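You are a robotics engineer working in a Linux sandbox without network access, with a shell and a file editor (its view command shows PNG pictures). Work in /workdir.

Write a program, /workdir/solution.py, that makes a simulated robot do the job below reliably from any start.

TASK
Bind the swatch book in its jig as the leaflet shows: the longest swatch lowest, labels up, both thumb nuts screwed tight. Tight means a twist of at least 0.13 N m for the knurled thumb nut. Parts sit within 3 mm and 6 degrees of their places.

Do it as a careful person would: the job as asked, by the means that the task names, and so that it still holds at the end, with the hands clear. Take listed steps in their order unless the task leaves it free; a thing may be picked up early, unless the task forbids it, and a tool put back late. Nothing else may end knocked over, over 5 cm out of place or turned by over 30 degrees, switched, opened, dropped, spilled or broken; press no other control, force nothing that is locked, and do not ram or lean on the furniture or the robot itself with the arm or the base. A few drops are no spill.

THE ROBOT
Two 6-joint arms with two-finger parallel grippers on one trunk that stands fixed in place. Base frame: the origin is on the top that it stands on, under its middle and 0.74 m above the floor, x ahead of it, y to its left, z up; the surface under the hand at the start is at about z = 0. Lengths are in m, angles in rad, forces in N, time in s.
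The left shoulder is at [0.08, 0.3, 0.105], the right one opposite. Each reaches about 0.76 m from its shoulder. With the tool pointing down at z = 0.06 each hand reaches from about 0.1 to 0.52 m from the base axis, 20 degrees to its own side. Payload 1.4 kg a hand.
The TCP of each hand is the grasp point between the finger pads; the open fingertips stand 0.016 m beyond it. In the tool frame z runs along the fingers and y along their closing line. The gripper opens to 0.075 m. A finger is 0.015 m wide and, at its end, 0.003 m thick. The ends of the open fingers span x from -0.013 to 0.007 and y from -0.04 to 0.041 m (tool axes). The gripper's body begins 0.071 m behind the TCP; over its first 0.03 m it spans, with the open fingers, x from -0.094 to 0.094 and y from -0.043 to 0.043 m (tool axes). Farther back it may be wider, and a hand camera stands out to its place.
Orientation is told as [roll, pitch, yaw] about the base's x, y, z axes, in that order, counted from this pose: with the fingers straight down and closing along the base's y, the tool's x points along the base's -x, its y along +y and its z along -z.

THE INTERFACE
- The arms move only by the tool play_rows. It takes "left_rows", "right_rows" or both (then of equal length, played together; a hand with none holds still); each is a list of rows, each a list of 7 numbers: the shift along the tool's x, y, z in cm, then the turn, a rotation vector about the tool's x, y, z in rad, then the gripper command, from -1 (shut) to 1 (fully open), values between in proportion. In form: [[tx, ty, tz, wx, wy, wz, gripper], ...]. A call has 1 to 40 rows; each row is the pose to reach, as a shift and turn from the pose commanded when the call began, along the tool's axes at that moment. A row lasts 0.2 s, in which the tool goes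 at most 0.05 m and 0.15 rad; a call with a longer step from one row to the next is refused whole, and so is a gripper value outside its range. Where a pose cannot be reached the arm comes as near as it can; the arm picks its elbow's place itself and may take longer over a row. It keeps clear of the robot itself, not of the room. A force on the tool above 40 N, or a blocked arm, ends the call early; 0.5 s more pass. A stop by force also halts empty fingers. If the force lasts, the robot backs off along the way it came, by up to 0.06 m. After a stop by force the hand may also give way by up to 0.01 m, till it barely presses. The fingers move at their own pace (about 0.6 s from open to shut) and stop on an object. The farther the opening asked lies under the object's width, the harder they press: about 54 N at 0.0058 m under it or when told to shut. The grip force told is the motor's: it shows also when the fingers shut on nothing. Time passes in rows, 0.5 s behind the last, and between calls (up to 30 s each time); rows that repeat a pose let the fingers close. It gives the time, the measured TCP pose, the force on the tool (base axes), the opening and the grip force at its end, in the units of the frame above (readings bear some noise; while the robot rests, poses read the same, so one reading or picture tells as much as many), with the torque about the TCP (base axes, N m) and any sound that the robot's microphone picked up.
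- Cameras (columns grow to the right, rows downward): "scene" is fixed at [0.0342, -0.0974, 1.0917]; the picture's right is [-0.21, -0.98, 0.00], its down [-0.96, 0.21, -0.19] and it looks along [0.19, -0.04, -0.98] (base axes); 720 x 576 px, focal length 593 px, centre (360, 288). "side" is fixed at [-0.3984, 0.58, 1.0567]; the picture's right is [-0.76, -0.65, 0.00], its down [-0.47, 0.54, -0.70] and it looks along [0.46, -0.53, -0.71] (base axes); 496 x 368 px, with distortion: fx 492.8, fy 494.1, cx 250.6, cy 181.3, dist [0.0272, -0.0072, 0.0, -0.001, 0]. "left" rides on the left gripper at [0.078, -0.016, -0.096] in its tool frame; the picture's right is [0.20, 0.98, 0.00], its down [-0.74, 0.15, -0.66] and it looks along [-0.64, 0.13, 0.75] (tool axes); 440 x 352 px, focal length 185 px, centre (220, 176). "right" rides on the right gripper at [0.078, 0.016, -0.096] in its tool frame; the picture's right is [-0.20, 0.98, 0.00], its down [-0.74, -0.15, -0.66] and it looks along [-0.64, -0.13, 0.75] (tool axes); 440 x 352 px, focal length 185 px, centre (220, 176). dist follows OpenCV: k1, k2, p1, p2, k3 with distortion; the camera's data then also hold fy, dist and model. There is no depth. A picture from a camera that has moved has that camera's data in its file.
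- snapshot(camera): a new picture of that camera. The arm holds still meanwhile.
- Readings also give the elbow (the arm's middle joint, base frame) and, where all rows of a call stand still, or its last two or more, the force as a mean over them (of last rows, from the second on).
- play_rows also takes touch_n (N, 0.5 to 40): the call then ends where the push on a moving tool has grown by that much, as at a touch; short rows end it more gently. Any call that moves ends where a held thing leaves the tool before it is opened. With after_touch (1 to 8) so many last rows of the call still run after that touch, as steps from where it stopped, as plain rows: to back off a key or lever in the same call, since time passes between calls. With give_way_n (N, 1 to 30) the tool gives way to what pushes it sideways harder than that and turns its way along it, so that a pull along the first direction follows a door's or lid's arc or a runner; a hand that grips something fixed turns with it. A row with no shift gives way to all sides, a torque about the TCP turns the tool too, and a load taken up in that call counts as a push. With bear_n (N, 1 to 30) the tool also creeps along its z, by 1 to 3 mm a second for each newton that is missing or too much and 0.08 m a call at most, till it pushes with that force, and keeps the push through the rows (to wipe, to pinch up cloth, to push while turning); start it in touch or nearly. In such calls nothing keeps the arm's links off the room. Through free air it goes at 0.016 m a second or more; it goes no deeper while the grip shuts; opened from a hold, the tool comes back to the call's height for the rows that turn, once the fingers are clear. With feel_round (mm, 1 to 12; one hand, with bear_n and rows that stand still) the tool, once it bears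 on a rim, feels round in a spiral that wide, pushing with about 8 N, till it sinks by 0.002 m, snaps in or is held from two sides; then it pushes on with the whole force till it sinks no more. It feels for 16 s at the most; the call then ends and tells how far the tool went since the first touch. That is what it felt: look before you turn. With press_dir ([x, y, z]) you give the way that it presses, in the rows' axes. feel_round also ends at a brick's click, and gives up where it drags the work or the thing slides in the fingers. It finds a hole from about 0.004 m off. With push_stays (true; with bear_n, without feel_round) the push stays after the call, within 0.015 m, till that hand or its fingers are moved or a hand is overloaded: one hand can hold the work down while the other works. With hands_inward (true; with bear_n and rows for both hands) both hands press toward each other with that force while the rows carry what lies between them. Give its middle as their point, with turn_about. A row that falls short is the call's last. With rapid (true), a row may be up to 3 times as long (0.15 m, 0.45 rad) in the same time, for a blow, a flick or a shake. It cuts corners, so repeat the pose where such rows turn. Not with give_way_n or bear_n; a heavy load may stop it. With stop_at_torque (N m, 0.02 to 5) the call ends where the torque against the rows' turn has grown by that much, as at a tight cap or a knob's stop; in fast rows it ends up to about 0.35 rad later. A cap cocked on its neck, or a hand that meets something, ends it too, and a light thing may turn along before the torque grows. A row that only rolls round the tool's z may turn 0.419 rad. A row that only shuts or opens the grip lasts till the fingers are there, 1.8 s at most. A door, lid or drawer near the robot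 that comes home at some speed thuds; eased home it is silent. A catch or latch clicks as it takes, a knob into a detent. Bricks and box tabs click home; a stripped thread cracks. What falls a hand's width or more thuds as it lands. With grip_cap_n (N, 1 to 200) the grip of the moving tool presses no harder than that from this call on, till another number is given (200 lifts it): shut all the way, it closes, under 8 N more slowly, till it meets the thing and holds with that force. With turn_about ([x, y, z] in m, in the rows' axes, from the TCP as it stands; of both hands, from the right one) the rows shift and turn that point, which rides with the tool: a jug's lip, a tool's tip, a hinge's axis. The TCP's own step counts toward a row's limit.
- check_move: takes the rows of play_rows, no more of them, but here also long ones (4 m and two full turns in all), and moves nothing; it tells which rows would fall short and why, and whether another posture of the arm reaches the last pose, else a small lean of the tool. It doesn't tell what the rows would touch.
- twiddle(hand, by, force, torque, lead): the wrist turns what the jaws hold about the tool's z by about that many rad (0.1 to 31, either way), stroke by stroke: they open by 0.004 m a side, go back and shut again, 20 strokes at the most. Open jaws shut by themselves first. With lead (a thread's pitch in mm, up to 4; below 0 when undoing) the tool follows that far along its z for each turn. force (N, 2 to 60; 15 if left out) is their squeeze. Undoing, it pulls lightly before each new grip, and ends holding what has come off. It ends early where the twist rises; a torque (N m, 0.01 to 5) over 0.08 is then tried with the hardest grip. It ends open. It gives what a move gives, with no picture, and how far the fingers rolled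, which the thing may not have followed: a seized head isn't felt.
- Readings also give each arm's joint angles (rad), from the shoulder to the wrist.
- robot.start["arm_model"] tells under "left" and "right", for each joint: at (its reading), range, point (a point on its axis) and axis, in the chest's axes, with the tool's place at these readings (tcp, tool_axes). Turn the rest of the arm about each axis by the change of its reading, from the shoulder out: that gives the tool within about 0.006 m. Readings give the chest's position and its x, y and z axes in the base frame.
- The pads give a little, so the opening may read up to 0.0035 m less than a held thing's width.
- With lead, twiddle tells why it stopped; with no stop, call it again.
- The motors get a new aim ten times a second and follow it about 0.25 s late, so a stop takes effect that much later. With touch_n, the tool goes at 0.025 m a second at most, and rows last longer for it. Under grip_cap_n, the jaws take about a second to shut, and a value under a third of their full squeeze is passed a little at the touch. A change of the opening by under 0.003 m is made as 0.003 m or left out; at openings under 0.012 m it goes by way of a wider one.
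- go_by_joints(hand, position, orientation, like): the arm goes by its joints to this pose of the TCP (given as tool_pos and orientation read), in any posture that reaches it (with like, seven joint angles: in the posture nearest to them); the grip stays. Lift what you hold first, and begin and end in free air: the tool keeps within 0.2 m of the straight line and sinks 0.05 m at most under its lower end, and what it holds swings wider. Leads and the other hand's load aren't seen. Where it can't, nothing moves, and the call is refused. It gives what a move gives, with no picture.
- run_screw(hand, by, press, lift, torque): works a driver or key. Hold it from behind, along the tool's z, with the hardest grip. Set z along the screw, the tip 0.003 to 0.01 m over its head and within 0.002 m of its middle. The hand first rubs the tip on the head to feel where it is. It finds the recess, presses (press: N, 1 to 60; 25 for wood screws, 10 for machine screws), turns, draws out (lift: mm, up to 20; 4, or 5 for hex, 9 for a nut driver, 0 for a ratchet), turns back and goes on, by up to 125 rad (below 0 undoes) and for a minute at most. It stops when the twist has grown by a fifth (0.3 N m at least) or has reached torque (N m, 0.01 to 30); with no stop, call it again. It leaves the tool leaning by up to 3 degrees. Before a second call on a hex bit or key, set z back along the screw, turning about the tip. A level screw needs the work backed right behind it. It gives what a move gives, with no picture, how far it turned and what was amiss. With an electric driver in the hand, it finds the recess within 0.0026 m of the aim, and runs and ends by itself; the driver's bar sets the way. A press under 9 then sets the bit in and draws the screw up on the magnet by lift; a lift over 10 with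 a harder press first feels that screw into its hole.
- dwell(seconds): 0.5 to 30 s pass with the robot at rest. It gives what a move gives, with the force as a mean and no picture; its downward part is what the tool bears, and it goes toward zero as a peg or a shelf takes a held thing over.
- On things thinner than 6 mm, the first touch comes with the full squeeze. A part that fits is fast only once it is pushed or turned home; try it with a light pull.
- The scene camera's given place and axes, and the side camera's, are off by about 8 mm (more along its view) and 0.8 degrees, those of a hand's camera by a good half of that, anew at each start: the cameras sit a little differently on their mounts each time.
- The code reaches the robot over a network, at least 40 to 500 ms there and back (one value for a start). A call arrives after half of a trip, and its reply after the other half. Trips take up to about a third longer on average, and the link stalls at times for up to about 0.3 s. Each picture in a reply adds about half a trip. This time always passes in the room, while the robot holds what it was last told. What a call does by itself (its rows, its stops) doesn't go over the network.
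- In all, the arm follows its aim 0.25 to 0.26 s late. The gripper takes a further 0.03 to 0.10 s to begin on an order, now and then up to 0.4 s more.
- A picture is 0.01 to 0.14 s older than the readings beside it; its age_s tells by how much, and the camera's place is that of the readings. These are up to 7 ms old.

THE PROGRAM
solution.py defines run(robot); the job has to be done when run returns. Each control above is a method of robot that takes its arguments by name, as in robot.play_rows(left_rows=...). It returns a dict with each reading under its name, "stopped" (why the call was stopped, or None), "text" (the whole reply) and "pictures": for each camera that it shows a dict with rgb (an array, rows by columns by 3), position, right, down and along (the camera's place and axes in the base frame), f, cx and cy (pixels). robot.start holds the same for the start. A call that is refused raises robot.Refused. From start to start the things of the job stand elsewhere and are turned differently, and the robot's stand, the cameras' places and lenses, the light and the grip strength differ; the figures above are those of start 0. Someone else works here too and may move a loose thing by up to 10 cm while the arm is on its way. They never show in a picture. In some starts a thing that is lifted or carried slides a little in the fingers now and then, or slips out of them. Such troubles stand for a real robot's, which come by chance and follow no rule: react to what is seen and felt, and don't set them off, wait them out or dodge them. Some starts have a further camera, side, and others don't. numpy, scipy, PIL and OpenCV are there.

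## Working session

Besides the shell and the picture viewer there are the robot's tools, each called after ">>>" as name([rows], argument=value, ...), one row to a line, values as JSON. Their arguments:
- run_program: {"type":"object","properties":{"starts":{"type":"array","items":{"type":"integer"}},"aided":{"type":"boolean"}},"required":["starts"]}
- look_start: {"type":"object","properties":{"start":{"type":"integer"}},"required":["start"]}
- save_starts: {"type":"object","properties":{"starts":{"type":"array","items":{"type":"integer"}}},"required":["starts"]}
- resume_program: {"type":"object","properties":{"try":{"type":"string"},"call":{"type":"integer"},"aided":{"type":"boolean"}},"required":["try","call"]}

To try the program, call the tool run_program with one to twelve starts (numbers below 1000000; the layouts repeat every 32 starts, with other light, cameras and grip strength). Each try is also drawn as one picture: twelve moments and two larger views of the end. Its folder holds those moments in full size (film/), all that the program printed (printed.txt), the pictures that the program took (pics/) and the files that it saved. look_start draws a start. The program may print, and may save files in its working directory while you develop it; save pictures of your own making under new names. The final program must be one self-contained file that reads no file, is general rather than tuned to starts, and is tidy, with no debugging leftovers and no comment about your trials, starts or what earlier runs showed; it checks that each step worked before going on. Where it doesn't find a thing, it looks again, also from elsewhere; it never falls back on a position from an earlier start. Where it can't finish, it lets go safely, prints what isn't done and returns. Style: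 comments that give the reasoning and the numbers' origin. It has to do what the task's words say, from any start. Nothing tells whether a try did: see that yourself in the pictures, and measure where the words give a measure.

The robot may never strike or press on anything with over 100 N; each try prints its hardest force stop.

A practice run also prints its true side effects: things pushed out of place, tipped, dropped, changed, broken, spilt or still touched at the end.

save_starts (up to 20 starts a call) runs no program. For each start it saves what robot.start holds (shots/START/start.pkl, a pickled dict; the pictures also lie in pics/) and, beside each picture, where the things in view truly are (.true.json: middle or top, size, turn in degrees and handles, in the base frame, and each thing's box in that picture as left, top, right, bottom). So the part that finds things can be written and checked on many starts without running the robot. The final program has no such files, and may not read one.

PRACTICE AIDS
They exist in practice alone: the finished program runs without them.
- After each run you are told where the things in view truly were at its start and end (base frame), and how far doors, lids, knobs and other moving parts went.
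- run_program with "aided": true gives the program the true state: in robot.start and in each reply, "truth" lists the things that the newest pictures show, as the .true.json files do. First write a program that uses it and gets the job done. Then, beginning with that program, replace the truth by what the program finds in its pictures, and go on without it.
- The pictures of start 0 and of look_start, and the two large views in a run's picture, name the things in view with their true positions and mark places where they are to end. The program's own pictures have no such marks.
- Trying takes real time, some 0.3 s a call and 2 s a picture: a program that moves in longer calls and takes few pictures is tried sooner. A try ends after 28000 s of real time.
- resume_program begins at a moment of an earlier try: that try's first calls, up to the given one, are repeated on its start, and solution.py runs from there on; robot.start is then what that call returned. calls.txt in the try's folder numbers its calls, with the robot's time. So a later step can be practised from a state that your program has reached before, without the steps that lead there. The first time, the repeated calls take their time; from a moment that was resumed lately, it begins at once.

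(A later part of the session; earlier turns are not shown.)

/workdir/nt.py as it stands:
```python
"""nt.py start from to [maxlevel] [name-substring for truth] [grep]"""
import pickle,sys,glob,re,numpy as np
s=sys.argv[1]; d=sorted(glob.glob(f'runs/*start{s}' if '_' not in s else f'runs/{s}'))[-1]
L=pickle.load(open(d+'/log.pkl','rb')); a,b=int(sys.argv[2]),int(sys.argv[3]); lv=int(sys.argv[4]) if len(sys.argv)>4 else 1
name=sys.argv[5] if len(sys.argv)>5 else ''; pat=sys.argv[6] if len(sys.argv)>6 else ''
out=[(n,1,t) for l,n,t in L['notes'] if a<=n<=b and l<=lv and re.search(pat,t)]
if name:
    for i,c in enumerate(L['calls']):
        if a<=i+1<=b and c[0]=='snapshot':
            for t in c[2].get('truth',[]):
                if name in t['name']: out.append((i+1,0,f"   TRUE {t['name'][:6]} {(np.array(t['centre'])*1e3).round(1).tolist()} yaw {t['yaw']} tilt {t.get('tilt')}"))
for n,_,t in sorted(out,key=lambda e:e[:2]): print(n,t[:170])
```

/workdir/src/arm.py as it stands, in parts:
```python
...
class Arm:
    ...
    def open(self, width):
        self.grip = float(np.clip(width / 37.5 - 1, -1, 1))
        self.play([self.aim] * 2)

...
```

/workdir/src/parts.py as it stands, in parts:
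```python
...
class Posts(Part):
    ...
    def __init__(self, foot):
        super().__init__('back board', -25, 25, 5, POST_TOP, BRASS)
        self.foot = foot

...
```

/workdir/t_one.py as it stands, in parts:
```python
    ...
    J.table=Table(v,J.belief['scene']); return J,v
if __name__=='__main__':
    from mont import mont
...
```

```bash
cd /workdir; cat > t_enter.py <<'E'
import pickle,sys,glob,re,numpy as np
from math import *
CX={'back':-41.5,'blac':35.5-86,'blue':35.5-80,'gree':35.5-74,'red ':35.5-68,'oran':35.5-62,'yell':35.5-56,'pink':35.5-50,'whit':35.5-44,'head':0,'bind':0}
def nums(t): return [float(x) for x in re.findall(r'-?\d+\.?\d*',t)]
rows=[]
for d in sorted(glob.glob('runs/'+sys.argv[1]+'_*')):
    L=pickle.load(open(d+'/log.pkl','rb')); part=None; boardT=None
    snaps=[(i+1,c[2].get('truth',[])) for i,c in enumerate(L['calls']) if c[0]=='snapshot']
    N=L['notes']
    for k,(l,n,t) in enumerate(N):
        if t.startswith('PICK'): part=t[5:9]; arm='left' if ' left ' in t else 'right'; G=t.split(' G ')[1]
        if t.startswith('  enter'):
            v=nums(t); tr=next(x for m,x in snaps if m>n)
            me=next((x for x in tr if x['name'].startswith(part) and 'leaflet' not in x['name']),None)
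            res=next(x[2] for x in N[k:] if x[2].startswith(('MISS','PUT','TROUBLE')))
            bd=[x for m,xs in snaps for x in xs if x['name']=='back board' and m>n and x['centre'][2]<0.0356 and x['centre'][2]>0.034]
            if me is None or not bd: continue
            b=bd[0]; yaw=radians(round((b['yaw']+90)/45)*45); R=np.array([[cos(yaw),sin(yaw)],[-sin(yaw),cos(yaw)]])
            ref=np.array(b['centre'][:2])*1e3
            off=R@(np.array(me['centre'][:2])*1e3-ref)-[CX[part]+41.5,0]
            rows.append((d[-2:],part,arm,G,v[:2],v[2],v[3:9],off,me['centre'][2]*1e3,me['yaw']-b['yaw'],res[:4],n,nums(res)[-1]))
if __name__=='__main__':
  for r in rows:
    if len(sys.argv)<3 or r[1].strip() in sys.argv[2].split(','):
        print(r[0],r[11],r[1],r[2][0],r[3].replace('flip ','')[:14].ljust(14),'try %4.1f %4.1f'%tuple(r[4]),'depth %4.1f'%r[5],'bel %4.1f %4.1f tilt %4.1f %4.1f yaw %4.1f'%(r[6][0],r[6][1],*r[6][3:6]),'true %4.1f %4.1f z %2.0f yaw %2.0f'%(*r[7],r[8],r[9]),r[10],r[12] if r[10]=='MISS' else '')
E
python t_enter.py 019 back
```

```text
64 44 back l -42.1 -10.0 Fa try  0.0  0.0 depth  0.7 bel -0.3  0.7 tilt  0.6 -0.5 yaw -0.1 true  0.0  0.0 z 42 yaw  0 MISS 0.71
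64 52 back l -42.1 -10.0 Fa try  1.4  0.0 depth  4.9 bel  1.2  0.5 tilt  1.2  0.0 yaw  0.1 true  2.0  0.0 z 37 yaw  0 PUT  
65 47 back l -40.0 -0.00 Fa try  0.0  0.0 depth  5.7 bel -0.9  0.8 tilt  1.4  0.8 yaw -0.1 true  0.0  0.0 z 36 yaw  0 PUT  
66 45 back l -40.0 -0.00 Fa try  0.0  0.0 depth  4.1 bel  0.4 -0.0 tilt  0.0  2.5 yaw -0.1 true  0.0  1.0 z 36 yaw  0 PUT  
67 41 back l -40.0 -0.00 Fa try  0.0  0.0 depth  5.3 bel -0.2  0.1 tilt  1.2  1.6 yaw  0.1 true  0.0  0.0 z 35 yaw  0 PUT  
68 42 back l -40.0 -0.00 Fa try  0.0  0.0 depth -0.1 bel  0.2 -0.0 tilt  0.5  0.5 yaw  0.0 true -2.0 -1.0 z 42 yaw  0 MISS 0.18
68 53 back l -40.0 -0.00 Fa try  1.4  0.0 depth  5.0 bel  1.3  0.1 tilt  1.1 -0.1 yaw -0.2 true -1.0  0.0 z 36 yaw  0 MISS 2.7
68 71 back l -40.0 -0.00 Fa try -1.4  0.0 depth -3.5 bel -0.9 -1.6 tilt -0.2  3.8 yaw -0.2 true -3.0 -2.0 z 42 yaw  0 MISS -1.72
68 90 back l -40.0 -0.00 Fa try  0.7  1.2 depth  1.2 bel  0.3  1.6 tilt  0.7 -0.2 yaw  0.0 true  1.0  0.0 z 40 yaw  0 MISS -2.2
68 104 back l -40.0 -0.00 Fa try -0.7 -1.2 depth  0.3 bel -0.7 -1.4 tilt  1.6  0.1 yaw  0.0 true -1.0 -2.0 z 42 yaw  0 MISS 0.17
68 111 back l -40.0 -0.00 Fa try -0.7  1.2 depth  0.1 bel -0.5  0.7 tilt  0.2 -0.3 yaw  0.1 true -2.0  1.0 z 42 yaw  0 MISS -0.11
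68 119 back l -40.0 -0.00 Fa try  0.7 -1.2 depth -0.2 bel  0.0 -0.8 tilt  0.7  0.9 yaw  0.1 true -1.0 -2.0 z 42 yaw  0 MISS 0.81
68 129 back l -40.0 -0.00 Fa try  2.7  0.0 depth  6.3 bel  1.5  1.4 tilt  2.1 -0.2 yaw -0.1 true  0.0  0.0 z 35 yaw  0 PUT  
69 48 back l -17.9 10.0 Fal try  0.0  0.0 depth  6.2 bel -0.8  1.2 tilt  1.5  0.8 yaw  0.0 true  0.0  0.0 z 35 yaw  0 PUT  
74 91 back l -40.0 -0.00 Fa try  0.0  0.0 depth  4.0 bel  0.3 -0.2 tilt  0.4  2.0 yaw -0.3 true  0.0  0.0 z 36 yaw  0 MISS 4.0
74 101 back l -40.0 -0.00 Fa try  1.4  0.0 depth  4.7 bel  1.0  0.6 tilt  1.0  0.8 yaw -0.1 true  0.0  0.0 z 36 yaw  0 PUT  
75 80 back l -40.0 -0.00 Fa try  0.0  0.0 depth  4.5 bel -1.1  0.7 tilt  1.8  1.2 yaw  0.1 true -2.0 -1.0 z 36 yaw  0 MISS 4.0
75 93 back l -40.0 -0.00 Fa try  1.4  0.0 depth  4.7 bel  0.3  1.2 tilt  2.9  1.4 yaw  0.2 true -1.0 -1.0 z 36 yaw  0 MISS 3.5
75 103 back l -40.0 -0.00 Fa try -1.4  0.0 depth  4.3 bel -2.1  0.8 tilt  1.6  1.2 yaw -0.3 true -2.0 -1.0 z 36 yaw  0 MISS 3.8
75 112 back l -40.0 -0.00 Fa try  0.7  1.2 depth  2.2 bel  0.2  1.5 tilt  1.1  4.4 yaw  0.1 true  0.0  0.0 z 35 yaw  0 MISS 3.1
75 119 back l -40.0 -0.00 Fa try -0.7 -1.2 depth  2.8 bel -2.0  0.3 tilt  1.7  3.1 yaw -0.1 true  0.0  0.0 z 35 yaw  0 MISS 2.8
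75 130 back l -40.0 -0.00 Fa try -0.7  1.2 depth -0.5 bel -1.0  0.9 tilt -0.2 -1.1 yaw -0.2 true  0.0  1.0 z 42 yaw  0 MISS -0.4
75 140 back l -40.0 -0.00 Fa try  0.7 -1.2 depth -0.3 bel  1.0 -1.5 tilt  0.4  0.1 yaw  0.1 true  2.0 -2.0 z 42 yaw  0 MISS -0.48
75 147 back l -40.0 -0.00 Fa try  2.7  0.0 depth  2.2 bel  2.4  0.2 tilt  0.7 -0.1 yaw  0.1 true  2.0  0.0 z 40 yaw  0 MISS -1.29
75 156 back l -40.0 -0.00 Fa try -2.7  0.0 depth -0.5 bel -2.2 -0.6 tilt -0.1  0.2 yaw -0.0 true -2.0 -1.0 z 42 yaw  0 MISS -0.74
75 207 back l -22.1 -10.0 Fa try  0.0  0.0 depth  6.2 bel -0.6  0.5 tilt  0.4  0.6 yaw  0.1 true  0.0  0.0 z 35 yaw  0 PUT  
78 42 back r -40.0 -0.00 Fa try  0.0  0.0 depth  2.5 bel -0.6 -0.2 tilt -0.1  1.1 yaw  0.3 true  0.7 -0.7 z 38 yaw  0 MISS 1.44
78 49 back r -40.0 -0.00 Fa try  1.4  0.0 depth -2.1 bel  1.4  0.3 tilt -0.0  2.4 yaw -0.1 true  2.1  0.7 z 42 yaw  0 MISS -1.01
78 61 back r -40.0 -0.00 Fa try -1.4  0.0 depth  2.6 bel -1.8  0.2 tilt -0.3  1.3 yaw  0.2 true  0.0  0.0 z 38 yaw  0 MISS 2.1
78 73 back r -40.0 -0.00 Fa try  0.7  1.2 depth -3.0 bel  1.0  1.6 tilt  0.8  2.4 yaw  0.2 true  2.1  2.1 z 42 yaw  0 MISS -2.3
78 85 back r -40.0 -0.00 Fa try -0.7 -1.2 depth  0.6 bel -1.4 -0.7 tilt  0.5  2.6 yaw -0.0 true  0.7 -0.7 z 39 yaw  0 MISS 0.37
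78 95 back r -40.0 -0.00 Fa try -0.7  1.2 depth  2.7 bel -1.3  1.2 tilt  0.1  2.4 yaw  0.1 true  0.0  0.0 z 37 yaw  0 MISS 2.7
78 102 back r -40.0 -0.00 Fa try  0.7 -1.2 depth  2.1 bel -0.9 -0.8 tilt -0.5  1.3 yaw  0.1 true  0.7 -0.7 z 39 yaw  0 MISS 1.29
78 110 back r -40.0 -0.00 Fa try  2.7  0.0 depth -0.3 bel  3.3 -0.1 tilt -0.0  1.8 yaw -0.1 true  3.5 -0.7 z 40 yaw  0 MISS -1.96
78 121 back r -40.0 -0.00 Fa try -2.7  0.0 depth -1.0 bel -2.4 -0.0 tilt  0.3 -0.5 yaw -0.1 true -2.8 -0.0 z 42 yaw  0 MISS -1.34
78 164 back r -22.1 -10.0 Fa try  0.0  0.0 depth  3.7 bel -0.3  0.0 tilt  0.3  1.2 yaw  0.1 true  0.0  0.0 z 37 yaw  0 MISS 3.2
78 172 back r -22.1 -10.0 Fa try  1.4  0.0 depth  3.7 bel  0.2  0.3 tilt  0.6  2.2 yaw  0.1 true  0.0  0.0 z 35 yaw  0 MISS 3.7
78 179 back r -22.1 -10.0 Fa try -1.4  0.0 depth  4.2 bel -1.0 -0.1 tilt  0.6 -1.8 yaw  0.1 true  0.0  0.0 z 36 yaw  0 PUT  
80 88 back l -42.1 -10.0 Tr try  0.0  0.0 depth  0.9 bel -0.3  0.1 tilt -0.2  0.6 yaw  0.0 true  0.0 -1.0 z 41 yaw  0 MISS 1.03
80 99 back l -42.1 -10.0 Tr try  1.4  0.0 depth  5.0 bel  0.8  0.7 tilt  1.0 -0.0 yaw  0.0 true  1.0  0.0 z 37 yaw  0 PUT  
87 44 back l -40.0 -0.00 Fa try  0.0  0.0 depth  0.8 bel -0.4 -0.1 tilt  0.3  0.1 yaw -0.1 true  0.0  0.0 z 42 yaw  0 MISS 0.76
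87 53 back l -40.0 -0.00 Fa try  1.4  0.0 depth  7.1 bel  0.4  1.0 tilt  1.6  0.3 yaw  0.0 true  0.0  0.0 z 35 yaw  0 PUT  
90 47 back l -40.0 -0.00 Fa try  0.0  0.0 depth  1.5 bel  0.4 -0.6 tilt  0.6 -0.3 yaw -0.1 true  0.0  0.0 z 35 yaw  0 MISS 1.49
90 53 back l -40.0 -0.00 Fa try  1.4  0.0 depth  6.0 bel  0.4  0.6 tilt  1.6  0.6 yaw -0.2 true  0.0  0.0 z 35 yaw  0 PUT  
```

```bash
cd /workdir; python t_enter.py 019 head,bind | cut -c1-140; python t_enter.py 019 blac,blue,gree,red,oran,yell,pink,whit > /tmp/cards.txt; grep -c PUT /tmp/cards.txt;  grep -E -A1 MISS /tmp/cards.txt | grep -v '^--' | cut -c1-140
```

```text
64 442 head r 0.00 -0.00 Fal try  0.0  0.0 depth 10.4 bel -1.1 -0.6 tilt -1.3  2.9 yaw -0.2 true -0.5  1.0 z 51 yaw  0 PUT  
64 476 bind r 0.00 -0.00 Fal try  0.0  0.0 depth  2.4 bel -0.5 -0.1 tilt -1.0  1.4 yaw  0.3 true -2.5  1.0 z 62 yaw  0 MISS 2.3
64 484 bind r 0.00 -0.00 Fal try  1.4  0.0 depth  8.7 bel  1.3 -0.2 tilt -1.1  1.8 yaw -0.1 true -0.5  1.0 z 55 yaw  0 PUT  
65 383 head r 0.00 -0.00 Fal try  0.0  0.0 depth  7.2 bel -0.9 -0.8 tilt -1.7  2.2 yaw  0.3 true -0.5 -1.0 z 54 yaw  0 PUT  
65 414 bind r 0.00 -0.00 Fal try  0.0  0.0 depth  2.4 bel -0.7  0.2 tilt -1.1 -4.0 yaw -0.1 true -0.5  1.0 z 61 yaw  0 MISS 2.7
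65 423 bind r 0.00 -0.00 Fal try  1.4  0.0 depth  2.0 bel  1.7 -0.7 tilt -2.4 -0.8 yaw  0.2 true  2.5 -1.0 z 62 yaw  0 MISS 2.0
65 436 bind r 0.00 -0.00 Fal try -1.4  0.0 depth  2.3 bel -1.5 -0.4 tilt -0.9  0.8 yaw  0.2 true -1.5  0.0 z 62 yaw  0 MISS 2.5
65 442 bind r 0.00 -0.00 Fal try  0.7  1.2 depth  6.8 bel  0.4  0.4 tilt -1.9  0.8 yaw  0.2 true -0.5  0.0 z 56 yaw  0 PUT  
66 457 head l 0.00 -0.00 Fal try  0.0  0.0 depth  8.1 bel -1.0  0.5 tilt -0.6  2.4 yaw  0.0 true -0.5  1.0 z 54 yaw  0 PUT  
66 495 bind l 0.00 -0.00 Fal try  0.0  0.0 depth  5.0 bel -0.8  0.3 tilt -0.4 -3.6 yaw -0.1 true -0.5  1.0 z 57 yaw  0 PUT  
68 566 head r -2.1 -10.0 Fal try  0.0  0.0 depth  1.4 bel -0.2 -0.2 tilt -0.8  1.1 yaw -0.0 true -2.5  2.0 z 61 yaw  0 MISS 1.26
68 573 head r -2.1 -10.0 Fal try  1.4  0.0 depth  1.5 bel  0.9 -0.1 tilt -0.3  0.3 yaw -0.1 true -2.5  2.0 z 61 yaw  0 MISS 1.49
68 582 head r -2.1 -10.0 Fal try -1.4  0.0 depth  1.8 bel -1.8  0.3 tilt -0.5 -0.4 yaw  0.3 true -4.5  2.0 z 61 yaw  0 MISS 1.87
68 598 head r -2.1 -10.0 Fal try  0.7  1.2 depth  1.6 bel  0.6  1.0 tilt -1.2  0.3 yaw  0.3 true -2.5  3.0 z 61 yaw  0 MISS 1.9
68 608 head r -2.1 -10.0 Fal try -0.7 -1.2 depth  2.6 bel -1.3 -1.5 tilt -1.2 -0.2 yaw  0.1 true -5.5  0.0 z 61 yaw  0 MISS 2.5
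68 617 head r -2.1 -10.0 Fal try -0.7  1.2 depth  2.1 bel -0.4  1.0 tilt -1.1  0.8 yaw -0.1 true -4.5  2.0 z 61 yaw  0 MISS 2.0
68 627 head r -2.1 -10.0 Fal try  0.7 -1.2 depth  1.9 bel  0.2 -1.0 tilt -1.4 -0.5 yaw  0.1 true -3.5  0.0 z 61 yaw  0 MISS 1.97
68 633 head r -2.1 -10.0 Fal try  2.7  0.0 depth  5.7 bel  2.2 -0.7 tilt -1.8  1.1 yaw -0.1 true -1.5  0.0 z 56 yaw  0 PUT  
68 658 bind r -2.1 -10.0 Fal try  0.0  0.0 depth  7.0 bel  0.3 -0.5 tilt -1.1  1.2 yaw  0.4 true -0.5  1.0 z 54 yaw  1 PUT  
69 510 head r 0.00 -0.00 Fal try  0.0  0.0 depth  1.5 bel -0.5 -0.6 tilt  0.6  1.6 yaw  0.1 true -2.5  2.0 z 61 yaw  0 MISS 1.62
69 522 head r 0.00 -0.00 Fal try  1.4  0.0 depth  2.1 bel  0.2 -1.0 tilt -1.7 -0.9 yaw  0.4 true -1.5  1.0 z 61 yaw  0 MISS 2.1
69 528 head r 0.00 -0.00 Fal try -1.4  0.0 depth  1.8 bel -2.1 -0.4 tilt -0.6  0.2 yaw  0.3 true -3.5  2.0 z 61 yaw  0 MISS 1.81
69 537 head r 0.00 -0.00 Fal try  0.7  1.2 depth  1.9 bel  0.1  1.2 tilt -0.1  0.2 yaw  0.1 true -1.5  3.0 z 61 yaw  0 MISS 1.97
69 544 head r 0.00 -0.00 Fal try -0.7 -1.2 depth  1.7 bel -1.2 -0.9 tilt  0.8  0.1 yaw  0.4 true -2.5  1.0 z 61 yaw  0 MISS 1.74
69 552 head r 0.00 -0.00 Fal try -0.7  1.2 depth  1.4 bel -0.7  1.5 tilt  0.5  1.2 yaw -0.1 true -2.5  4.0 z 61 yaw  0 MISS 1.49
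69 560 head r 0.00 -0.00 Fal try  0.7 -1.2 depth  5.3 bel  0.5 -1.4 tilt -1.4  0.1 yaw -0.1 true -0.5  1.0 z 57 yaw  0 PUT  
69 594 bind r 0.00 -0.00 Fal try  0.0  0.0 depth  5.5 bel -0.5 -0.9 tilt -1.9 -2.6 yaw  0.2 true -0.5  0.0 z 55 yaw  0 PUT  
74 596 head l -2.1 -10.0 Fal try  0.0  0.0 depth  8.1 bel -0.9  0.4 tilt  2.3  2.4 yaw -0.1 true -0.5  0.0 z 53 yaw  0 PUT  
74 660 bind r -4.1 -20.0 Fal try  0.0  0.0 depth -2.1 bel  0.6  3.4 tilt -1.1 -2.2 yaw  0.3 true -0.5  5.0 z 64 yaw  0 MISS -1.32
74 698 bind r -4.1 -20.0 Fal try  1.4  0.0 depth  2.5 bel -5.0  1.9 tilt -1.3  1.0 yaw  0.9 true -8.5  4.0 z 62 yaw  0 MISS 2.6
74 737 bind r -4.1 -20.0 Fal try -1.4  0.0 depth  2.1 bel -4.1  1.9 tilt -2.0 -1.4 yaw  0.7 true -6.5  4.0 z 62 yaw  0 MISS 2.0
74 776 bind r -4.1 -20.0 Fal try  0.7  1.2 depth  1.6 bel -0.4  3.0 tilt -3.6 -2.6 yaw  0.6 true -4.5  5.0 z 61 yaw  0 MISS 1.8
74 814 bind r -4.1 -20.0 Fal try -0.7 -1.2 depth 12.5 bel -42.2 25.4 tilt -2.4  1.1 yaw  9.8 true -45.5 28.0 z 51 yaw  5 PUT  
74 861 bind l 0.00 -0.00 Fal try  0.0  0.0 depth  0.3 bel -0.2 -0.2 tilt -0.5  2.5 yaw -0.0 true -3.5  1.0 z 62 yaw  0 MISS 0.3
74 870 bind l 0.00 -0.00 Fal try  1.4  0.0 depth  0.6 bel  1.6  0.5 tilt  1.4  0.6 yaw -0.2 true -0.5  2.0 z 62 yaw  0 MISS 0.75
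74 880 bind l 0.00 -0.00 Fal try -1.4  0.0 depth  0.8 bel -1.9  0.3 tilt  1.0  1.1 yaw -0.1 true -3.5  2.0 z 62 yaw  0 MISS 0.87
74 893 bind l 0.00 -0.00 Fal try  0.7  1.2 depth  1.2 bel  0.7  1.3 tilt  1.1 -0.9 yaw  0.2 true -2.5  3.0 z 62 yaw  0 MISS 1.22
74 900 bind l 0.00 -0.00 Fal try -0.7 -1.2 depth  1.1 bel -1.0 -1.3 tilt  0.5  1.1 yaw  0.1 true -3.5  1.0 z 62 yaw  0 MISS 1.16
74 907 bind l 0.00 -0.00 Fal try -0.7  1.2 depth  1.1 bel -1.1  2.0 tilt  1.4  0.3 yaw  0.2 true -3.5  4.0 z 62 yaw  0 MISS 1.17
74 913 bind l 0.00 -0.00 Fal try  0.7 -1.2 depth  1.4 bel  0.7 -1.5 tilt  0.2  0.4 yaw -0.0 true -1.5  0.0 z 62 yaw  0 MISS 1.39
74 921 bind l 0.00 -0.00 Fal try  2.7  0.0 depth  6.6 bel  2.3  0.2 tilt  1.7  0.1 yaw -0.2 true -0.5  1.0 z 56 yaw  0 PUT  
75 648 head r -2.1 -10.0 Fal try  0.0  0.0 depth  5.4 bel -0.7 -1.0 tilt -1.5  0.1 yaw  0.1 true -0.5  0.0 z 56 yaw  0 PUT  
75 676 bind r -2.1 -10.0 Fal try  0.0  0.0 depth  6.8 bel -0.4 -1.0 tilt -1.4  1.3 yaw  0.1 true  0.5  0.0 z 55 yaw  0 PUT  
78 558 head r -2.1 -10.0 Fal try  0.0  0.0 depth  6.5 bel -0.7  0.0 tilt -0.0  1.8 yaw  0.3 true -0.5  0.0 z 54 yaw  0 PUT  
78 595 bind r -4.1 -20.0 Fal try  0.0  0.0 depth  2.3 bel  0.6  0.4 tilt -0.1  0.1 yaw  0.3 true -2.6  0.7 z 62 yaw  0 MISS 2.1
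78 606 bind r -4.1 -20.0 Fal try  1.4  0.0 depth  6.3 bel  0.8  0.3 tilt  0.5  1.0 yaw -0.2 true -1.2  0.7 z 56 yaw  0 PUT  
80 548 head r 0.00 -0.00 Fal try  0.0  0.0 depth  5.2 bel -1.0 -0.5 tilt -0.8  1.0 yaw -0.1 true -0.5  0.0 z 57 yaw  0 PUT  
80 575 bind r 0.00 -0.00 Fal try  0.0  0.0 depth  1.1 bel -0.2  0.0 tilt -0.3 -0.4 yaw  0.0 true -1.5  0.0 z 62 yaw  0 MISS 1.2
80 591 bind r 0.00 -0.00 Fal try  1.4  0.0 depth  2.3 bel -0.9 -1.4 tilt -1.3  4.6 yaw -0.1 true -2.5 -1.0 z 62 yaw  0 MISS 2.8
80 598 bind r 0.00 -0.00 Fal try -1.4  0.0 depth  3.7 bel -2.3 -0.5 tilt  0.7  0.1 yaw  0.1 true -4.5  1.0 z 62 yaw  1 MISS 3.5
80 607 bind r 0.00 -0.00 Fal try  0.7  1.2 depth  3.0 bel  0.2  1.6 tilt -0.5  0.3 yaw  0.0 true -0.5  3.0 z 62 yaw  0 MISS 3.0
80 613 bind r 0.00 -0.00 Fal try -0.7 -1.2 depth  2.9 bel -1.2 -1.6 tilt -0.6  0.2 yaw -0.8 true -1.5 -1.0 z 62 yaw  0 MISS 2.6
80 620 bind r 0.00 -0.00 Fal try -0.7  1.2 depth  2.4 bel -1.7  0.6 tilt -0.5  1.9 yaw  0.2 true -1.5  1.0 z 62 yaw  0 MISS 1.52
80 633 bind r 0.00 -0.00 Fal try  0.7 -1.2 depth  7.9 bel -1.0 -1.6 tilt -0.8  6.2 yaw -0.0 true  0.5 -1.0 z 53 yaw  0 PUT  
87 467 head r -2.1 -10.0 Fal try  0.0  0.0 depth  4.6 bel -0.2 -0.6 tilt -0.9 -0.1 yaw -0.1 true  0.5 -1.0 z 58 yaw  0 PUT  
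87 499 bind r -2.1 -10.0 Fal try  0.0  0.0 depth  4.8 bel -0.2 -0.2 tilt -0.9  0.2 yaw  0.2 true -0.5  0.0 z 58 yaw  0 PUT  
90 583 head r 0.00 -0.00 Fal try  0.0  0.0 depth  2.2 bel  0.0  0.6 tilt -0.8  1.1 yaw  0.1 true -0.5  1.0 z 61 yaw  0 MISS 2.1
90 589 head r 0.00 -0.00 Fal try  1.4  0.0 depth  5.7 bel  0.4 -0.3 tilt -0.8  0.5 yaw  0.0 true -0.5  1.0 z 57 yaw  0 PUT  
90 619 bind r 0.00 -0.00 Fal try  0.0  0.0 depth  7.4 bel -0.6 -0.4 tilt -0.7  0.4 yaw  0.2 true -0.5  0.0 z 56 yaw  0 PUT  
95
64 92 blac r 0.00 -0.00 Fal try  0.0  0.0 depth  2.0 bel -0.1 -0.2 tilt -0.1  1.5 yaw  0.2 true -1.0  1.0 z 62 yaw  1 MISS 2.0
64 100 blac r 0.00 -0.00 Fal try  1.4  0.0 depth  6.4 bel  0.3 -0.7 tilt -1.3  1.9 yaw -0.1 true  0.0  0.0 z 56 yaw  0 PUT  
64 209 red  r 0.00 -0.00 Fal try  0.0  0.0 depth  2.3 bel -0.5 -0.0 tilt -0.0  1.0 yaw -0.1 true -1.0  1.0 z 61 yaw  0 MISS 2.4
64 217 red  r 0.00 -0.00 Fal try  1.4  0.0 depth  4.9 bel  0.6 -0.4 tilt -0.9  1.1 yaw -0.1 true  0.0  0.0 z 58 yaw  0 PUT  
64 300 yell r 0.00 -0.00 Fal try  0.0  0.0 depth  5.6 bel -0.8 -0.3 tilt -0.4  1.7 yaw -0.3 true -1.0  0.0 z 57 yaw  0 MISS 3.6
64 308 yell r 0.00 -0.00 Fal try  1.4  0.0 depth  8.4 bel -0.1 -0.9 tilt -2.0 -0.8 yaw -0.3 true  0.0  0.0 z 54 yaw  0 PUT  
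68 174 blac r 0.00 -0.00 Fal try  0.0  0.0 depth  1.7 bel  0.1  0.2 tilt -0.1  0.5 yaw -0.2 true -1.0  0.0 z 61 yaw  0 MISS 1.77
68 183 blac r 0.00 -0.00 Fal try  1.4  0.0 depth  4.8 bel  0.9  0.1 tilt -1.4  1.5 yaw -0.1 true  0.0  0.0 z 58 yaw  0 PUT  
68 255 gree l 0.00 -0.00 Fal try  0.0  0.0 depth  1.7 bel -0.6  0.7 tilt  0.1  1.3 yaw -0.0 true -2.0  0.0 z 62 yaw  0 MISS 1.71
68 268 gree l 0.00 -0.00 Fal try  1.4  0.0 depth  6.2 bel  0.6  0.9 tilt  1.0  1.6 yaw -0.1 true -1.0  1.0 z 56 yaw  0 PUT  
68 303 red  l 0.00 -0.00 Fal try  0.0  0.0 depth  2.6 bel -0.1 -0.1 tilt  0.4  0.6 yaw  0.2 true -1.0 -1.0 z 61 yaw  0 MISS 2.6
68 313 red  l 0.00 -0.00 Fal try  1.4  0.0 depth  6.5 bel  0.5  0.8 tilt  1.6  1.1 yaw  0.1 true  0.0 -1.0 z 56 yaw  0 PUT  
68 340 oran l 0.00 -0.00 Fal try  0.0  0.0 depth  1.1 bel -0.7  0.3 tilt  0.1  2.2 yaw -0.2 true -1.0 -1.0 z 61 yaw  0 MISS 2.7
68 348 oran l 0.00 -0.00 Fal try  1.4  0.0 depth  6.4 bel  0.6  0.3 tilt  1.2  1.6 yaw  0.2 true  0.0  0.0 z 56 yaw  0 PUT  
68 428 pink l 0.00 -0.00 Fal try  0.0  0.0 depth  2.5 bel -0.5  0.1 tilt  0.4  0.9 yaw  0.1 true -2.0 -2.0 z 62 yaw  0 MISS 2.5
68 439 pink l 0.00 -0.00 Fal try  1.4  0.0 depth  6.4 bel  0.5  0.6 tilt  1.6  1.1 yaw -0.0 true -1.0 -1.0 z 57 yaw  0 PUT  
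68 507 whit l 0.00 -0.00 Fal try  0.0  0.0 depth  2.5 bel -0.3  0.3 tilt  0.2 -0.2 yaw  0.2 true -1.0 -1.0 z 61 yaw  0 MISS 2.5
68 516 whit l 0.00 -0.00 Fal try  1.4  0.0 depth  5.6 bel  1.1  0.7 tilt  1.6  0.9 yaw -0.1 true  0.0 -1.0 z 58 yaw  0 PUT  
69 134 blue l 0.00 -0.00 Fal try  0.0  0.0 depth  2.1 bel -0.3  0.6 tilt -0.1  0.4 yaw -0.2 true -1.0  1.0 z 61 yaw  0 MISS 2.0
69 143 blue l 0.00 -0.00 Fal try  1.4  0.0 depth  7.1 bel  0.5  0.8 tilt  1.8  1.4 yaw -0.2 true  0.0  0.0 z 56 yaw  0 PUT  
69 292 oran l 0.00 -0.00 Fal try  0.0  0.0 depth  2.2 bel -0.4  0.5 tilt -0.1  0.4 yaw -0.1 true -1.0 -1.0 z 61 yaw  0 MISS 2.2
69 299 oran l 0.00 -0.00 Fal try  1.4  0.0 depth  5.5 bel  0.4  1.1 tilt  1.9  1.8 yaw  0.0 true  0.0  0.0 z 57 yaw  0 PUT  
69 457 whit l 0.00 -0.00 Fal try  0.0  0.0 depth  3.0 bel -0.2  0.2 tilt  0.5  0.2 yaw  0.2 true -1.0  0.0 z 61 yaw  1 MISS 3.1
69 465 whit l 0.00 -0.00 Fal try  1.4  0.0 depth  7.3 bel  0.9  1.1 tilt  2.0  0.5 yaw -0.1 true  1.0  0.0 z 56 yaw  0 PUT  
74 142 blac r -4.1 -20.0 Fal try  0.0  0.0 depth  1.3 bel  0.2  0.1 tilt -0.2  0.3 yaw -0.2 true -3.0  0.0 z 61 yaw  0 MISS 1.36
74 158 blac r -4.1 -20.0 Fal try  1.4  0.0 depth  1.7 bel  0.0  0.2 tilt -0.9  0.0 yaw  0.3 true -2.0  0.0 z 61 yaw  0 MISS 1.67
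74 170 blac r -4.1 -20.0 Fal try -1.4  0.0 depth  1.6 bel -2.5 -1.2 tilt -0.3 -0.1 yaw -0.3 true -4.0 -1.0 z 61 yaw  0 MISS 1.49
74 195 blac r -4.1 -20.0 Fal try  0.7  1.2 depth  1.6 bel -0.9  0.0 tilt -1.5 -0.2 yaw  0.0 true -3.0  0.0 z 61 yaw  0 MISS 1.61
74 204 blac r -4.1 -20.0 Fal try -0.7 -1.2 depth  0.9 bel -0.3 -0.9 tilt -1.8 -1.0 yaw -0.4 true -2.0 -1.0 z 61 yaw  0 MISS 0.93
74 213 blac r -4.1 -20.0 Fal try -0.7  1.2 depth  1.4 bel -0.6  1.4 tilt -0.7 -0.3 yaw  0.2 true -3.0  1.0 z 61 yaw  0 MISS 1.36
74 223 blac r -4.1 -20.0 Fal try  0.7 -1.2 depth 11.6 bel  0.4 -1.4 tilt -3.0 -0.3 yaw -0.1 true  0.0 -1.0 z 51 yaw  0 PUT  
75 249 blac r -2.1 -10.0 Fal try  0.0  0.0 depth  0.3 bel  0.3  0.1 tilt -0.2 -0.2 yaw  0.0 true -3.0  1.0 z 61 yaw  0 MISS 0.35
75 256 blac r -2.1 -10.0 Fal try  1.4  0.0 depth  5.9 bel  0.9 -1.0 tilt -2.0  1.4 yaw  0.1 true  0.0 -1.0 z 55 yaw  0 PUT  
75 397 oran l 0.00 -0.00 Fal try  0.0  0.0 depth  3.7 bel -0.7  0.3 tilt  0.5  1.6 yaw  0.0 true -1.0 -1.0 z 57 yaw  0 MISS 3.8
75 407 oran l 0.00 -0.00 Fal try  1.4  0.0 depth  6.7 bel  0.5  0.8 tilt  1.7  1.8 yaw  0.0 true  1.0  0.0 z 56 yaw  0 PUT  
75 596 whit l -2.1 -10.0 Fal try  0.0  0.0 depth  2.1 bel  0.3 -0.3 tilt  0.4  0.5 yaw -0.1 true -1.0  0.0 z 61 yaw -1 MISS 1.42
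75 607 whit l -2.1 -10.0 Fal try  1.4  0.0 depth  5.4 bel  0.6  0.3 tilt  1.3  0.7 yaw -0.1 true  0.0  0.0 z 57 yaw -1 PUT  
80 144 blac r 0.00 -0.00 Fal try  0.0  0.0 depth  2.0 bel -0.8 -0.2 tilt  0.4  1.0 yaw  0.1 true -2.0  0.0 z 62 yaw  0 MISS 2.1
80 152 blac r 0.00 -0.00 Fal try  1.4  0.0 depth  5.6 bel  1.1 -0.5 tilt -0.5  0.4 yaw  0.1 true  0.0 -1.0 z 57 yaw  0 PUT  
80 262 gree l -2.1 -10.0 Fal try  0.0  0.0 depth  1.4 bel -2.9  5.2 tilt  0.7  0.7 yaw  0.2 true -3.0  4.0 z 62 yaw  0 MISS 1.44
80 284 gree l -2.1 -10.0 Fal try  1.4  0.0 depth 13.0 bel -0.1  1.8 tilt  0.7  0.3 yaw  0.2 true -1.0  0.0 z 49 yaw  0 PUT  
87 136 blue l -2.1 -10.0 Fal try  0.0  0.0 depth  1.9 bel -0.0 -0.3 tilt  0.8  0.1 yaw -0.4 true -1.0 -1.0 z 61 yaw  0 MISS 1.91
87 145 blue l -2.1 -10.0 Fal try  1.4  0.0 depth  5.8 bel  0.6  0.6 tilt  0.6  1.6 yaw -0.0 true  0.0  1.0 z 57 yaw  0 PUT  
87 342 pink l -2.1 -10.0 Fal try  0.0  0.0 depth  3.3 bel -0.1  0.3 tilt  1.3 -6.7 yaw -0.1 true  0.0  0.0 z 54 yaw  0 MISS 2.8
87 354 pink l -2.1 -10.0 Fal try  1.4  0.0 depth  8.6 bel  0.6  0.5 tilt  3.1 -0.1 yaw  0.0 true  0.0 -1.0 z 54 yaw  0 PUT  
90 101 blac r -2.1 -10.0 Fal try  0.0  0.0 depth  2.5 bel -0.2  0.1 tilt -0.1  0.3 yaw -0.2 true -1.0  0.0 z 61 yaw  0 MISS 2.5
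90 112 blac r -2.1 -10.0 Fal try  1.4  0.0 depth  6.6 bel  0.7 -0.8 tilt -1.2  0.4 yaw -0.2 true  0.0 -1.0 z 56 yaw  0 PUT  
90 153 blue l -2.1 -10.0 Fal try  0.0  0.0 depth  1.5 bel  0.0  0.1 tilt  0.8  0.5 yaw  0.2 true -1.0  0.0 z 61 yaw  0 MISS 1.59
90 170 blue l -2.1 -10.0 Fal try  1.4  0.0 depth  7.7 bel  1.0  0.8 tilt  1.4  0.4 yaw -0.1 true  0.0  0.0 z 55 yaw  0 PUT  
90 199 gree l -2.1 -10.0 Fal try  0.0  0.0 depth  1.5 bel -0.7 -0.3 tilt -0.1  0.6 yaw -0.0 true -1.0  0.0 z 61 yaw  0 MISS 1.51
90 207 gree l -2.1 -10.0 Fal try  1.4  0.0 depth  1.8 bel  1.3  0.1 tilt  0.6  0.0 yaw -0.2 true  1.0  1.0 z 56 yaw  0 MISS 1.85
90 216 gree l -2.1 -10.0 Fal try -1.4  0.0 depth  1.6 bel -0.9 -0.4 tilt -0.1 -0.2 yaw  0.2 true -1.0  0.0 z 61 yaw  0 MISS 1.62
90 230 gree l -2.1 -10.0 Fal try  0.7  1.2 depth  6.8 bel -0.0  1.2 tilt  1.8  0.3 yaw -0.3 true  0.0  1.0 z 55 yaw  0 PUT  
90 275 red  r 0.00 -0.00 Fal try  0.0  0.0 depth  2.3 bel -1.8 -1.1 tilt -1.6  0.1 yaw  0.2 true -2.0 -1.0 z 62 yaw  0 MISS 2.2
90 295 red  r 0.00 -0.00 Fal try  1.4  0.0 depth  1.2 bel  2.9  1.4 tilt -1.2 -2.0 yaw  0.2 true  3.0  2.0 z 61 yaw  0 MISS 1.3
90 311 red  r 0.00 -0.00 Fal try -1.4  0.0 depth  2.2 bel -2.1 -0.1 tilt -1.6  0.1 yaw  0.2 true -1.0  0.0 z 62 yaw  0 MISS 2.1
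90 319 red  r 0.00 -0.00 Fal try  0.7  1.2 depth  9.9 bel -0.1  0.2 tilt -2.9  0.9 yaw -0.1 true  0.0  0.0 z 53 yaw  0 PUT  
90 362 oran l -2.1 -10.0 Fal try  0.0  0.0 depth  1.3 bel  0.2  0.1 tilt  0.6  0.8 yaw -0.2 true -1.0  0.0 z 61 yaw  0 MISS 1.32
90 369 oran l -2.1 -10.0 Fal try  1.4  0.0 depth  4.4 bel  0.9  0.3 tilt  0.6  0.1 yaw -0.2 true  0.0  1.0 z 58 yaw  0 PUT  
90 414 yell r 0.00 -0.00 Fal try  0.0  0.0 depth  2.2 bel  0.0  0.3 tilt  0.4  1.3 yaw  0.2 true  0.0  1.0 z 61 yaw  0 MISS 2.5
90 425 yell r 0.00 -0.00 Fal try  1.4  0.0 depth  5.7 bel  0.5 -0.7 tilt -1.5  1.0 yaw  0.2 true  0.0  0.0 z 57 yaw  0 PUT  
90 539 whit r 0.00 -0.00 Fal try  0.0  0.0 depth  3.2 bel -0.2 -0.4 tilt -1.4 -0.2 yaw -0.2 true -1.0 -1.0 z 61 yaw  0 MISS 3.0
90 549 whit r 0.00 -0.00 Fal try  1.4  0.0 depth  5.2 bel  1.0 -0.5 tilt -1.5  0.2 yaw  0.1 true  1.0  0.0 z 58 yaw  0 PUT  
```

```bash
cd /workdir; python nt.py 74 612 662 2 '' 'PICK|go|nudge|trim' | cut -c1-200 | head -70; python - <<'E'
import pickle
L=pickle.load(open('/workdir/runs/019_start74/log.pkl','rb'))
for i in (640,650,658): 
    c=L['calls'][i]
    print(c[0],c[2].get('text','')[:900])
E
```

```text
612    go [-20.6 4.9 -12.9 -16.9 4.9 -19.8] miss [23.9 9.5 -20.3 25.2 -3.3 17.5] lead [-3.4 10.4 -19.5 -2.0 6.6 -2.0]
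614    go [-505.9 -494.4 836.2 -446.1 154.0 -566.8] miss [9.8 28.6 -8.6 -2.3 -28.3 15.8] lead [-27.3 -13.6 7.3 -27.2 9.0 -14.2]
617    go [-13.5 -59.8 162.0 -192.6 29.2 -5.8] miss [2.4 4.5 2.3 -2.7 -8.1 -4.7] lead [-34.1 -33.6 13.3 -25.6 28.8 -25.3]
619    go [-2.9 48.9 -2.6 3.2 7.9 4.4] miss [-1.80 -12.2 -1.22 0.09 -1.40 6.0] lead [-35.8 3.7 -5.3 2.0 34.4 11.0]
620   trim [0.07 -0.93 0.07 -1.09] h 18.4
621    go [0.00 48.3 0.00 0.00 0.00 0.00] miss [6.5 -6.0 0.57 2.3 -3.6 -1.82] lead [-16.3 12.2 3.6 -10.9 14.3 -7.6]
624    go [0.00 -12.4 -31.2 43.6 0.00 0.00] miss [6.1 5.4 25.4 -16.4 0.81 -1.81] lead [-16.3 -36.7 -4.5 2.0 14.3 -7.6]
625    go [-6.1 -33.9 -159.2 178.8 -0.81 1.81] miss [0.53 -3.2 25.1 -19.7 0.35 7.2] lead [-34.6 -36.7 -4.5 2.0 14.3 6.8]
626    go [481.5 495.0 -865.0 456.0 -146.0 532.0] miss [21.9 5.3 -0.46 -0.01 0.93 -3.0] lead [2.0 12.2 -22.1 15.8 -6.7 2.0]
627    go [-21.9 -1.40 -0.10 -0.06 -1.02 4.6] miss [-3.2 9.1 -20.9 8.5 1.20 -1.42] lead [-34.9 -34.5 -5.0 -3.9 -7.4 4.1]
628   trim [-0.36 1.82 -0.36 1.97] h 7.3
629    nudge [5.4 -7.9 0.00] came [6.0 9.8 -28.6 31.1 -5.2 -1.95] kick [39.8 32.4 30.0]
629   trim [-1.49 -1.09 -1.49 -0.98] h 9.6
630    nudge [-8.4 -3.7 0.00] came [6.0 -4.7 -8.0 -4.4 -6.5 -0.66] kick [18.9 36.2 30.0]
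630   trim [-1.43 2.1 -1.44 2.4] h 14.1
631    go [-8.9 -15.7 58.0 -34.9 10.9 0.81] miss [2.9 1.99 -9.1 4.4 5.6 -0.08] lead [-32.7 -43.6 11.7 -23.7 35.4 -8.4]
631   trim [-3.6 3.2 -3.6 3.6] h 8.4
632    go [-8.6 -1.89 10.2 -4.4 -3.3 0.91] miss [-1.30 -1.84 7.2 -10.0 -1.42 -1.00] lead [-34.7 -45.0 18.0 -26.8 -8.6 -8.4]
632   trim [1.12 0.69 1.12 0.68] h 6.1
633    nudge [6.8 5.0 0.00] came [5.8 9.5 -18.7 16.8 10.9 -0.36] kick [31.8 41.2 30.0]
633   trim [-1.00 0.50 -1.00 0.57] h 5.9
634    nudge [-0.00 -8.4 0.00] came [1.19 -1.34 2.5 -0.51 -5.9 0.21] kick [24.4 32.3 30.0]
634   trim [-0.99 0.39 -1.00 0.49] h 6.1
635    nudge [-2.3 -5.9 0.00] came [3.2 -2.7 4.7 -2.9 -7.2 -0.16] kick [24.4 35.8 30.0]
635   trim [-1.17 0.56 -1.17 0.73] h 6.2
636    nudge [-0.00 -7.5 0.00] came [3.5 2.2 -3.8 1.03 -6.5 0.19] kick [23.6 34.0 30.0]
636   trim [-1.55 0.96 -1.55 1.23] h 6.2
637    nudge [0.00 -10.8 6.1] came [3.5 -7.9 15.3 -8.2 -10.5 6.0] kick [23.6 35.4 18.7]
637   trim [-1.58 0.86 -1.58 1.04] h 6.3
638    nudge [-0.00 -10.2 0.00] came [3.4 0.58 -1.46 0.15 -9.9 -0.26] kick [23.6 35.8 30.0]
639   trim [-1.18 1.02 -1.19 1.23] h 6.4
640    nudge [3.1 -9.2 3.4] came [2.7 1.30 -3.6 9.7 -8.9 3.1] kick [23.8 36.3 18.8]
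640   trim [-2.2 -0.75 -2.2 -0.61] h 6.8
641    nudge [-8.9 -7.9 0.00] came [2.7 3.6 -9.0 3.6 -9.4 -0.23] kick [23.6 36.6 30.0]
641   trim [-1.49 -0.47 -1.51 -0.28] h 7.6
642    nudge [-6.2 -6.0 3.5] came [4.0 -2.9 5.2 -6.8 -8.3 2.3] kick [31.6 34.5 19.1]
642   trim [-1.18 0.93 -1.22 1.15] h 7.9
643    nudge [3.0 -9.0 3.4] came [2.8 -2.4 3.6 2.8 -7.1 3.3] kick [15.8 31.3 20.9]
643   trim [-2.1 -0.14 -2.2 0.02] h 8.1
644    nudge [-6.9 -9.8 0.00] came [2.2 3.3 -6.4 -1.26 -8.1 -0.03] kick [30.7 33.9 30.0]
644   trim [-1.01 0.78 -1.07 0.97] h 8.5
645    nudge [2.1 -7.8 3.1] came [3.5 8.9 -39.2 17.7 -7.2 3.6] kick [16.1 36.2 21.0]
645   trim [-0.25 2.9 -0.33 3.1] h 14.5
646    go [-31.5 -10.4 43.6 -23.1 77.9 -14.8] miss [-0.02 0.07 -1.36 0.63 -1.15 2.9] lead [-33.8 -43.7 13.0 -19.8 31.5 -22.0]
646   trim [-1.54 1.93 -1.54 1.92] h 7.1
647    nudge [4.1 -14.7 -3.0] came [5.9 9.2 -17.5 11.9 -13.7 -0.27] kick [10.0 37.0 30.0]
647   trim [-0.17 0.43 -0.17 0.33] h 7.3
648    nudge [0.00 -1.58 -2.5] came [2.9 -5.8 9.0 -6.5 -1.86 -3.7] kick [38.6 38.3 33.8]
648   trim [-0.79 1.22 -0.80 1.40] h 7.9
649    nudge [4.7 -7.9 5.3] came [6.4 -2.6 5.8 -2.3 -7.1 3.6] kick [10.0 37.9 20.3]
650   trim [-2.4 2.1 -2.4 2.4] h 7.8
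651    nudge [4.3 -16.0 4.1] came [4.0 4.4 -9.5 10.5 -13.9 7.0] kick [18.0 39.1 22.7]
651   trim [-2.8 0.98 -2.8 1.09] h 8.2
652    nudge [-5.3 -15.7 -0.00] came [2.3 -1.44 -8.6 -1.74 -15.7 0.15] kick [38.6 42.0 32.1]
652   trim [-0.17 1.75 -0.21 1.83] h 11.4
653    nudge [7.1 -6.4 0.00] came [4.3 2.8 -5.5 6.9 -8.9 0.15] kick [10.0 41.9 32.1]
653   trim [-1.19 1.17 -1.23 1.38] h 11.8
654    nudge [1.68 -9.7 3.0] came [3.8 4.9 -13.6 4.9 -10.1 1.13] kick [10.3 38.3 18.6]
654   trim [-0.63 2.1 -0.70 2.4] h 13.1
655    go [-29.8 -11.4 40.9 -24.0 73.1 -11.5] miss [2.0 0.77 -4.5 3.6 -0.23 3.5] lead [-33.8 -43.7 14.0 -20.3 32.3 -24.0]
655   trim [-2.6 2.5 -2.6 2.6] h 7.5
656    nudge [3.5 -16.0 -2.5] came [5.5 7.4 -13.5 5.6 -14.8 -2.1] kick [10.0 37.8 32.1]
656   trim [-0.50 1.39 -0.51 1.44] h 7.6
657    nudge [3.2 -6.6 -0.00] came [0.95 -0.32 0.75 2.9 -7.6 -0.18] kick [10.0 39.4 32.7]
657   trim [-0.14 0.14 -0.15 0.17] h 7.7
659    go [0.00 31.2 0.00 0.00 0.00 0.00] miss [2.4 -4.9 -27.6 11.2 -1.74 -0.26] lead [-16.6 8.5 -2.3 -3.5 12.4 -10.7]
660    go [0.00 25.6 0.00 0.00 0.00 0.00] miss [1.12 -20.3 -8.9 1.33 -0.59 0.20] lead [-16.6 8.5 -2.3 -3.5 12.4 -10.7]
662    go [0.00 -11.9 0.00 0.00 0.00 0.00] miss [5.5 7.9 -1.89 -3.9 2.5 -0.09] lead [-16.6 -44.3 -2.3 -3.5 12.4 -10.7]
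play_rows t: 1182.0
left_tool_pos: [-0.2119, 0.5766, 0.1606]
left_orientation: [-0.002, -0.227, 2.337]
left_ft_force: [3.1, -2.9, -1.3]
left_wrist_torque: [-0.1, 0.03, -0.03]
left_opening: 0.0712
left_grasp_force: 0.0
left_joint angles: [-2.349, 0.438, 0.0, 1.131, 1.346, 1.566, -0.01]
left_elbow: [-0.0331, 0.3941, 0.3441]
right_tool_pos: [0.3424, 0.0869, 0.0882]
right_orientation: [-0.113, -0.347, 0.131]
right_ft_force: [-3.6, -6.6, -3.2]
right_wrist_torque: [0.02, -0.07, -0.01]
right_opening: 0.017
right_grasp_force: 25.8
right_joint angles: [0.99, 0.911, 0.0, 0.639, 1.449, 1.906, 0.855]
right_elbow: [0.186, -0.1088, 0.267]
right joints allow a turn about the tool's z of: [1.047, -0.349]
chest position: [0.0, -0.0001, 0.1051]
chest axes: [[1.0, 0.0, 0.0], [0.0, 1.0, 0.0], [0.0, 0.0, 1.0]]
play_rows t: 1196.5
left_tool_pos: [-0.2122, 0.577, 0.1606]
left_orientation: [-0.003, -0.227, 2.337]
left_ft_force: [1.5, -3.1, -0.8]
left_wrist_torque: [-0.07, 0.05, -0.06]
left_opening: 0.0712
left_grasp_force: 0.0
left_joint angles: [-2.347, 0.44, 0.0, 1.129, 1.346, 1.566, -0.01]
left_elbow: [-0.0331, 0.3941, 0.3441]
right_tool_pos: [0.3411, 0.0882, 0.0888]
right_orientation: [-0.104, -0.34, 0.126]
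right_ft_force: [-3.7, -6.5, -2.9]
right_wrist_torque: [-0.07, -0.08, -0.05]
right_opening: 0.017
right_grasp_force: 25.7
right_joint angles: [0.99, 0.913, 0.0, 0.632, 1.452, 1.897, 0.859]
right_elbow: [0.1858, -0.109, 0.266]
right joints allow a turn about the tool's z of: [1.222, -0.349]
chest position: [0.0, -0.0001, 0.1051]
chest axes: [[1.0, 0.0, 0.0], [0.0, 1.0, 0.0], [0.0, 0.0, 1.0]]
play_rows t: 1208.1
left_tool_pos: [-0.2123, 0.5773, 0.1605]
left_orientation: [-0.003, -0.227, 2.337]
left_ft_force: [1.4, -1.3, -1.1]
left_wrist_torque: [-0.03, 0.01, -0.02]
left_opening: 0.0712
left_grasp_force: 0.0
left_joint angles: [-2.347, 0.44, 0.0, 1.129, 1.346, 1.566, -0.01]
left_elbow: [-0.0331, 0.3941, 0.3441]
right_tool_pos: [0.344, 0.089, 0.083]
right_orientation: [-0.103, -0.325, 0.128]
right_ft_force: [-6.6, -12.8, -1.4]
right_wrist_torque: [0.09, 0.01, -0.01]
right_opening: 0.017
right_grasp_force: 25.8
right_joint angles: [0.981, 0.942, 0.0, 0.6, 1.461, 1.883, 0.85]
right_elbow: [0.1899, -0.1061, 0.26]
right joints allow a turn about the tool's z of: [1.222, -0.175]
chest position: [0.0, -0.0001, 0.1051]
chest axes: [[1.0, 0.0, 0.0], [0.0, 1.0, 0.0], [0.0, 0.0, 1.0]]
```

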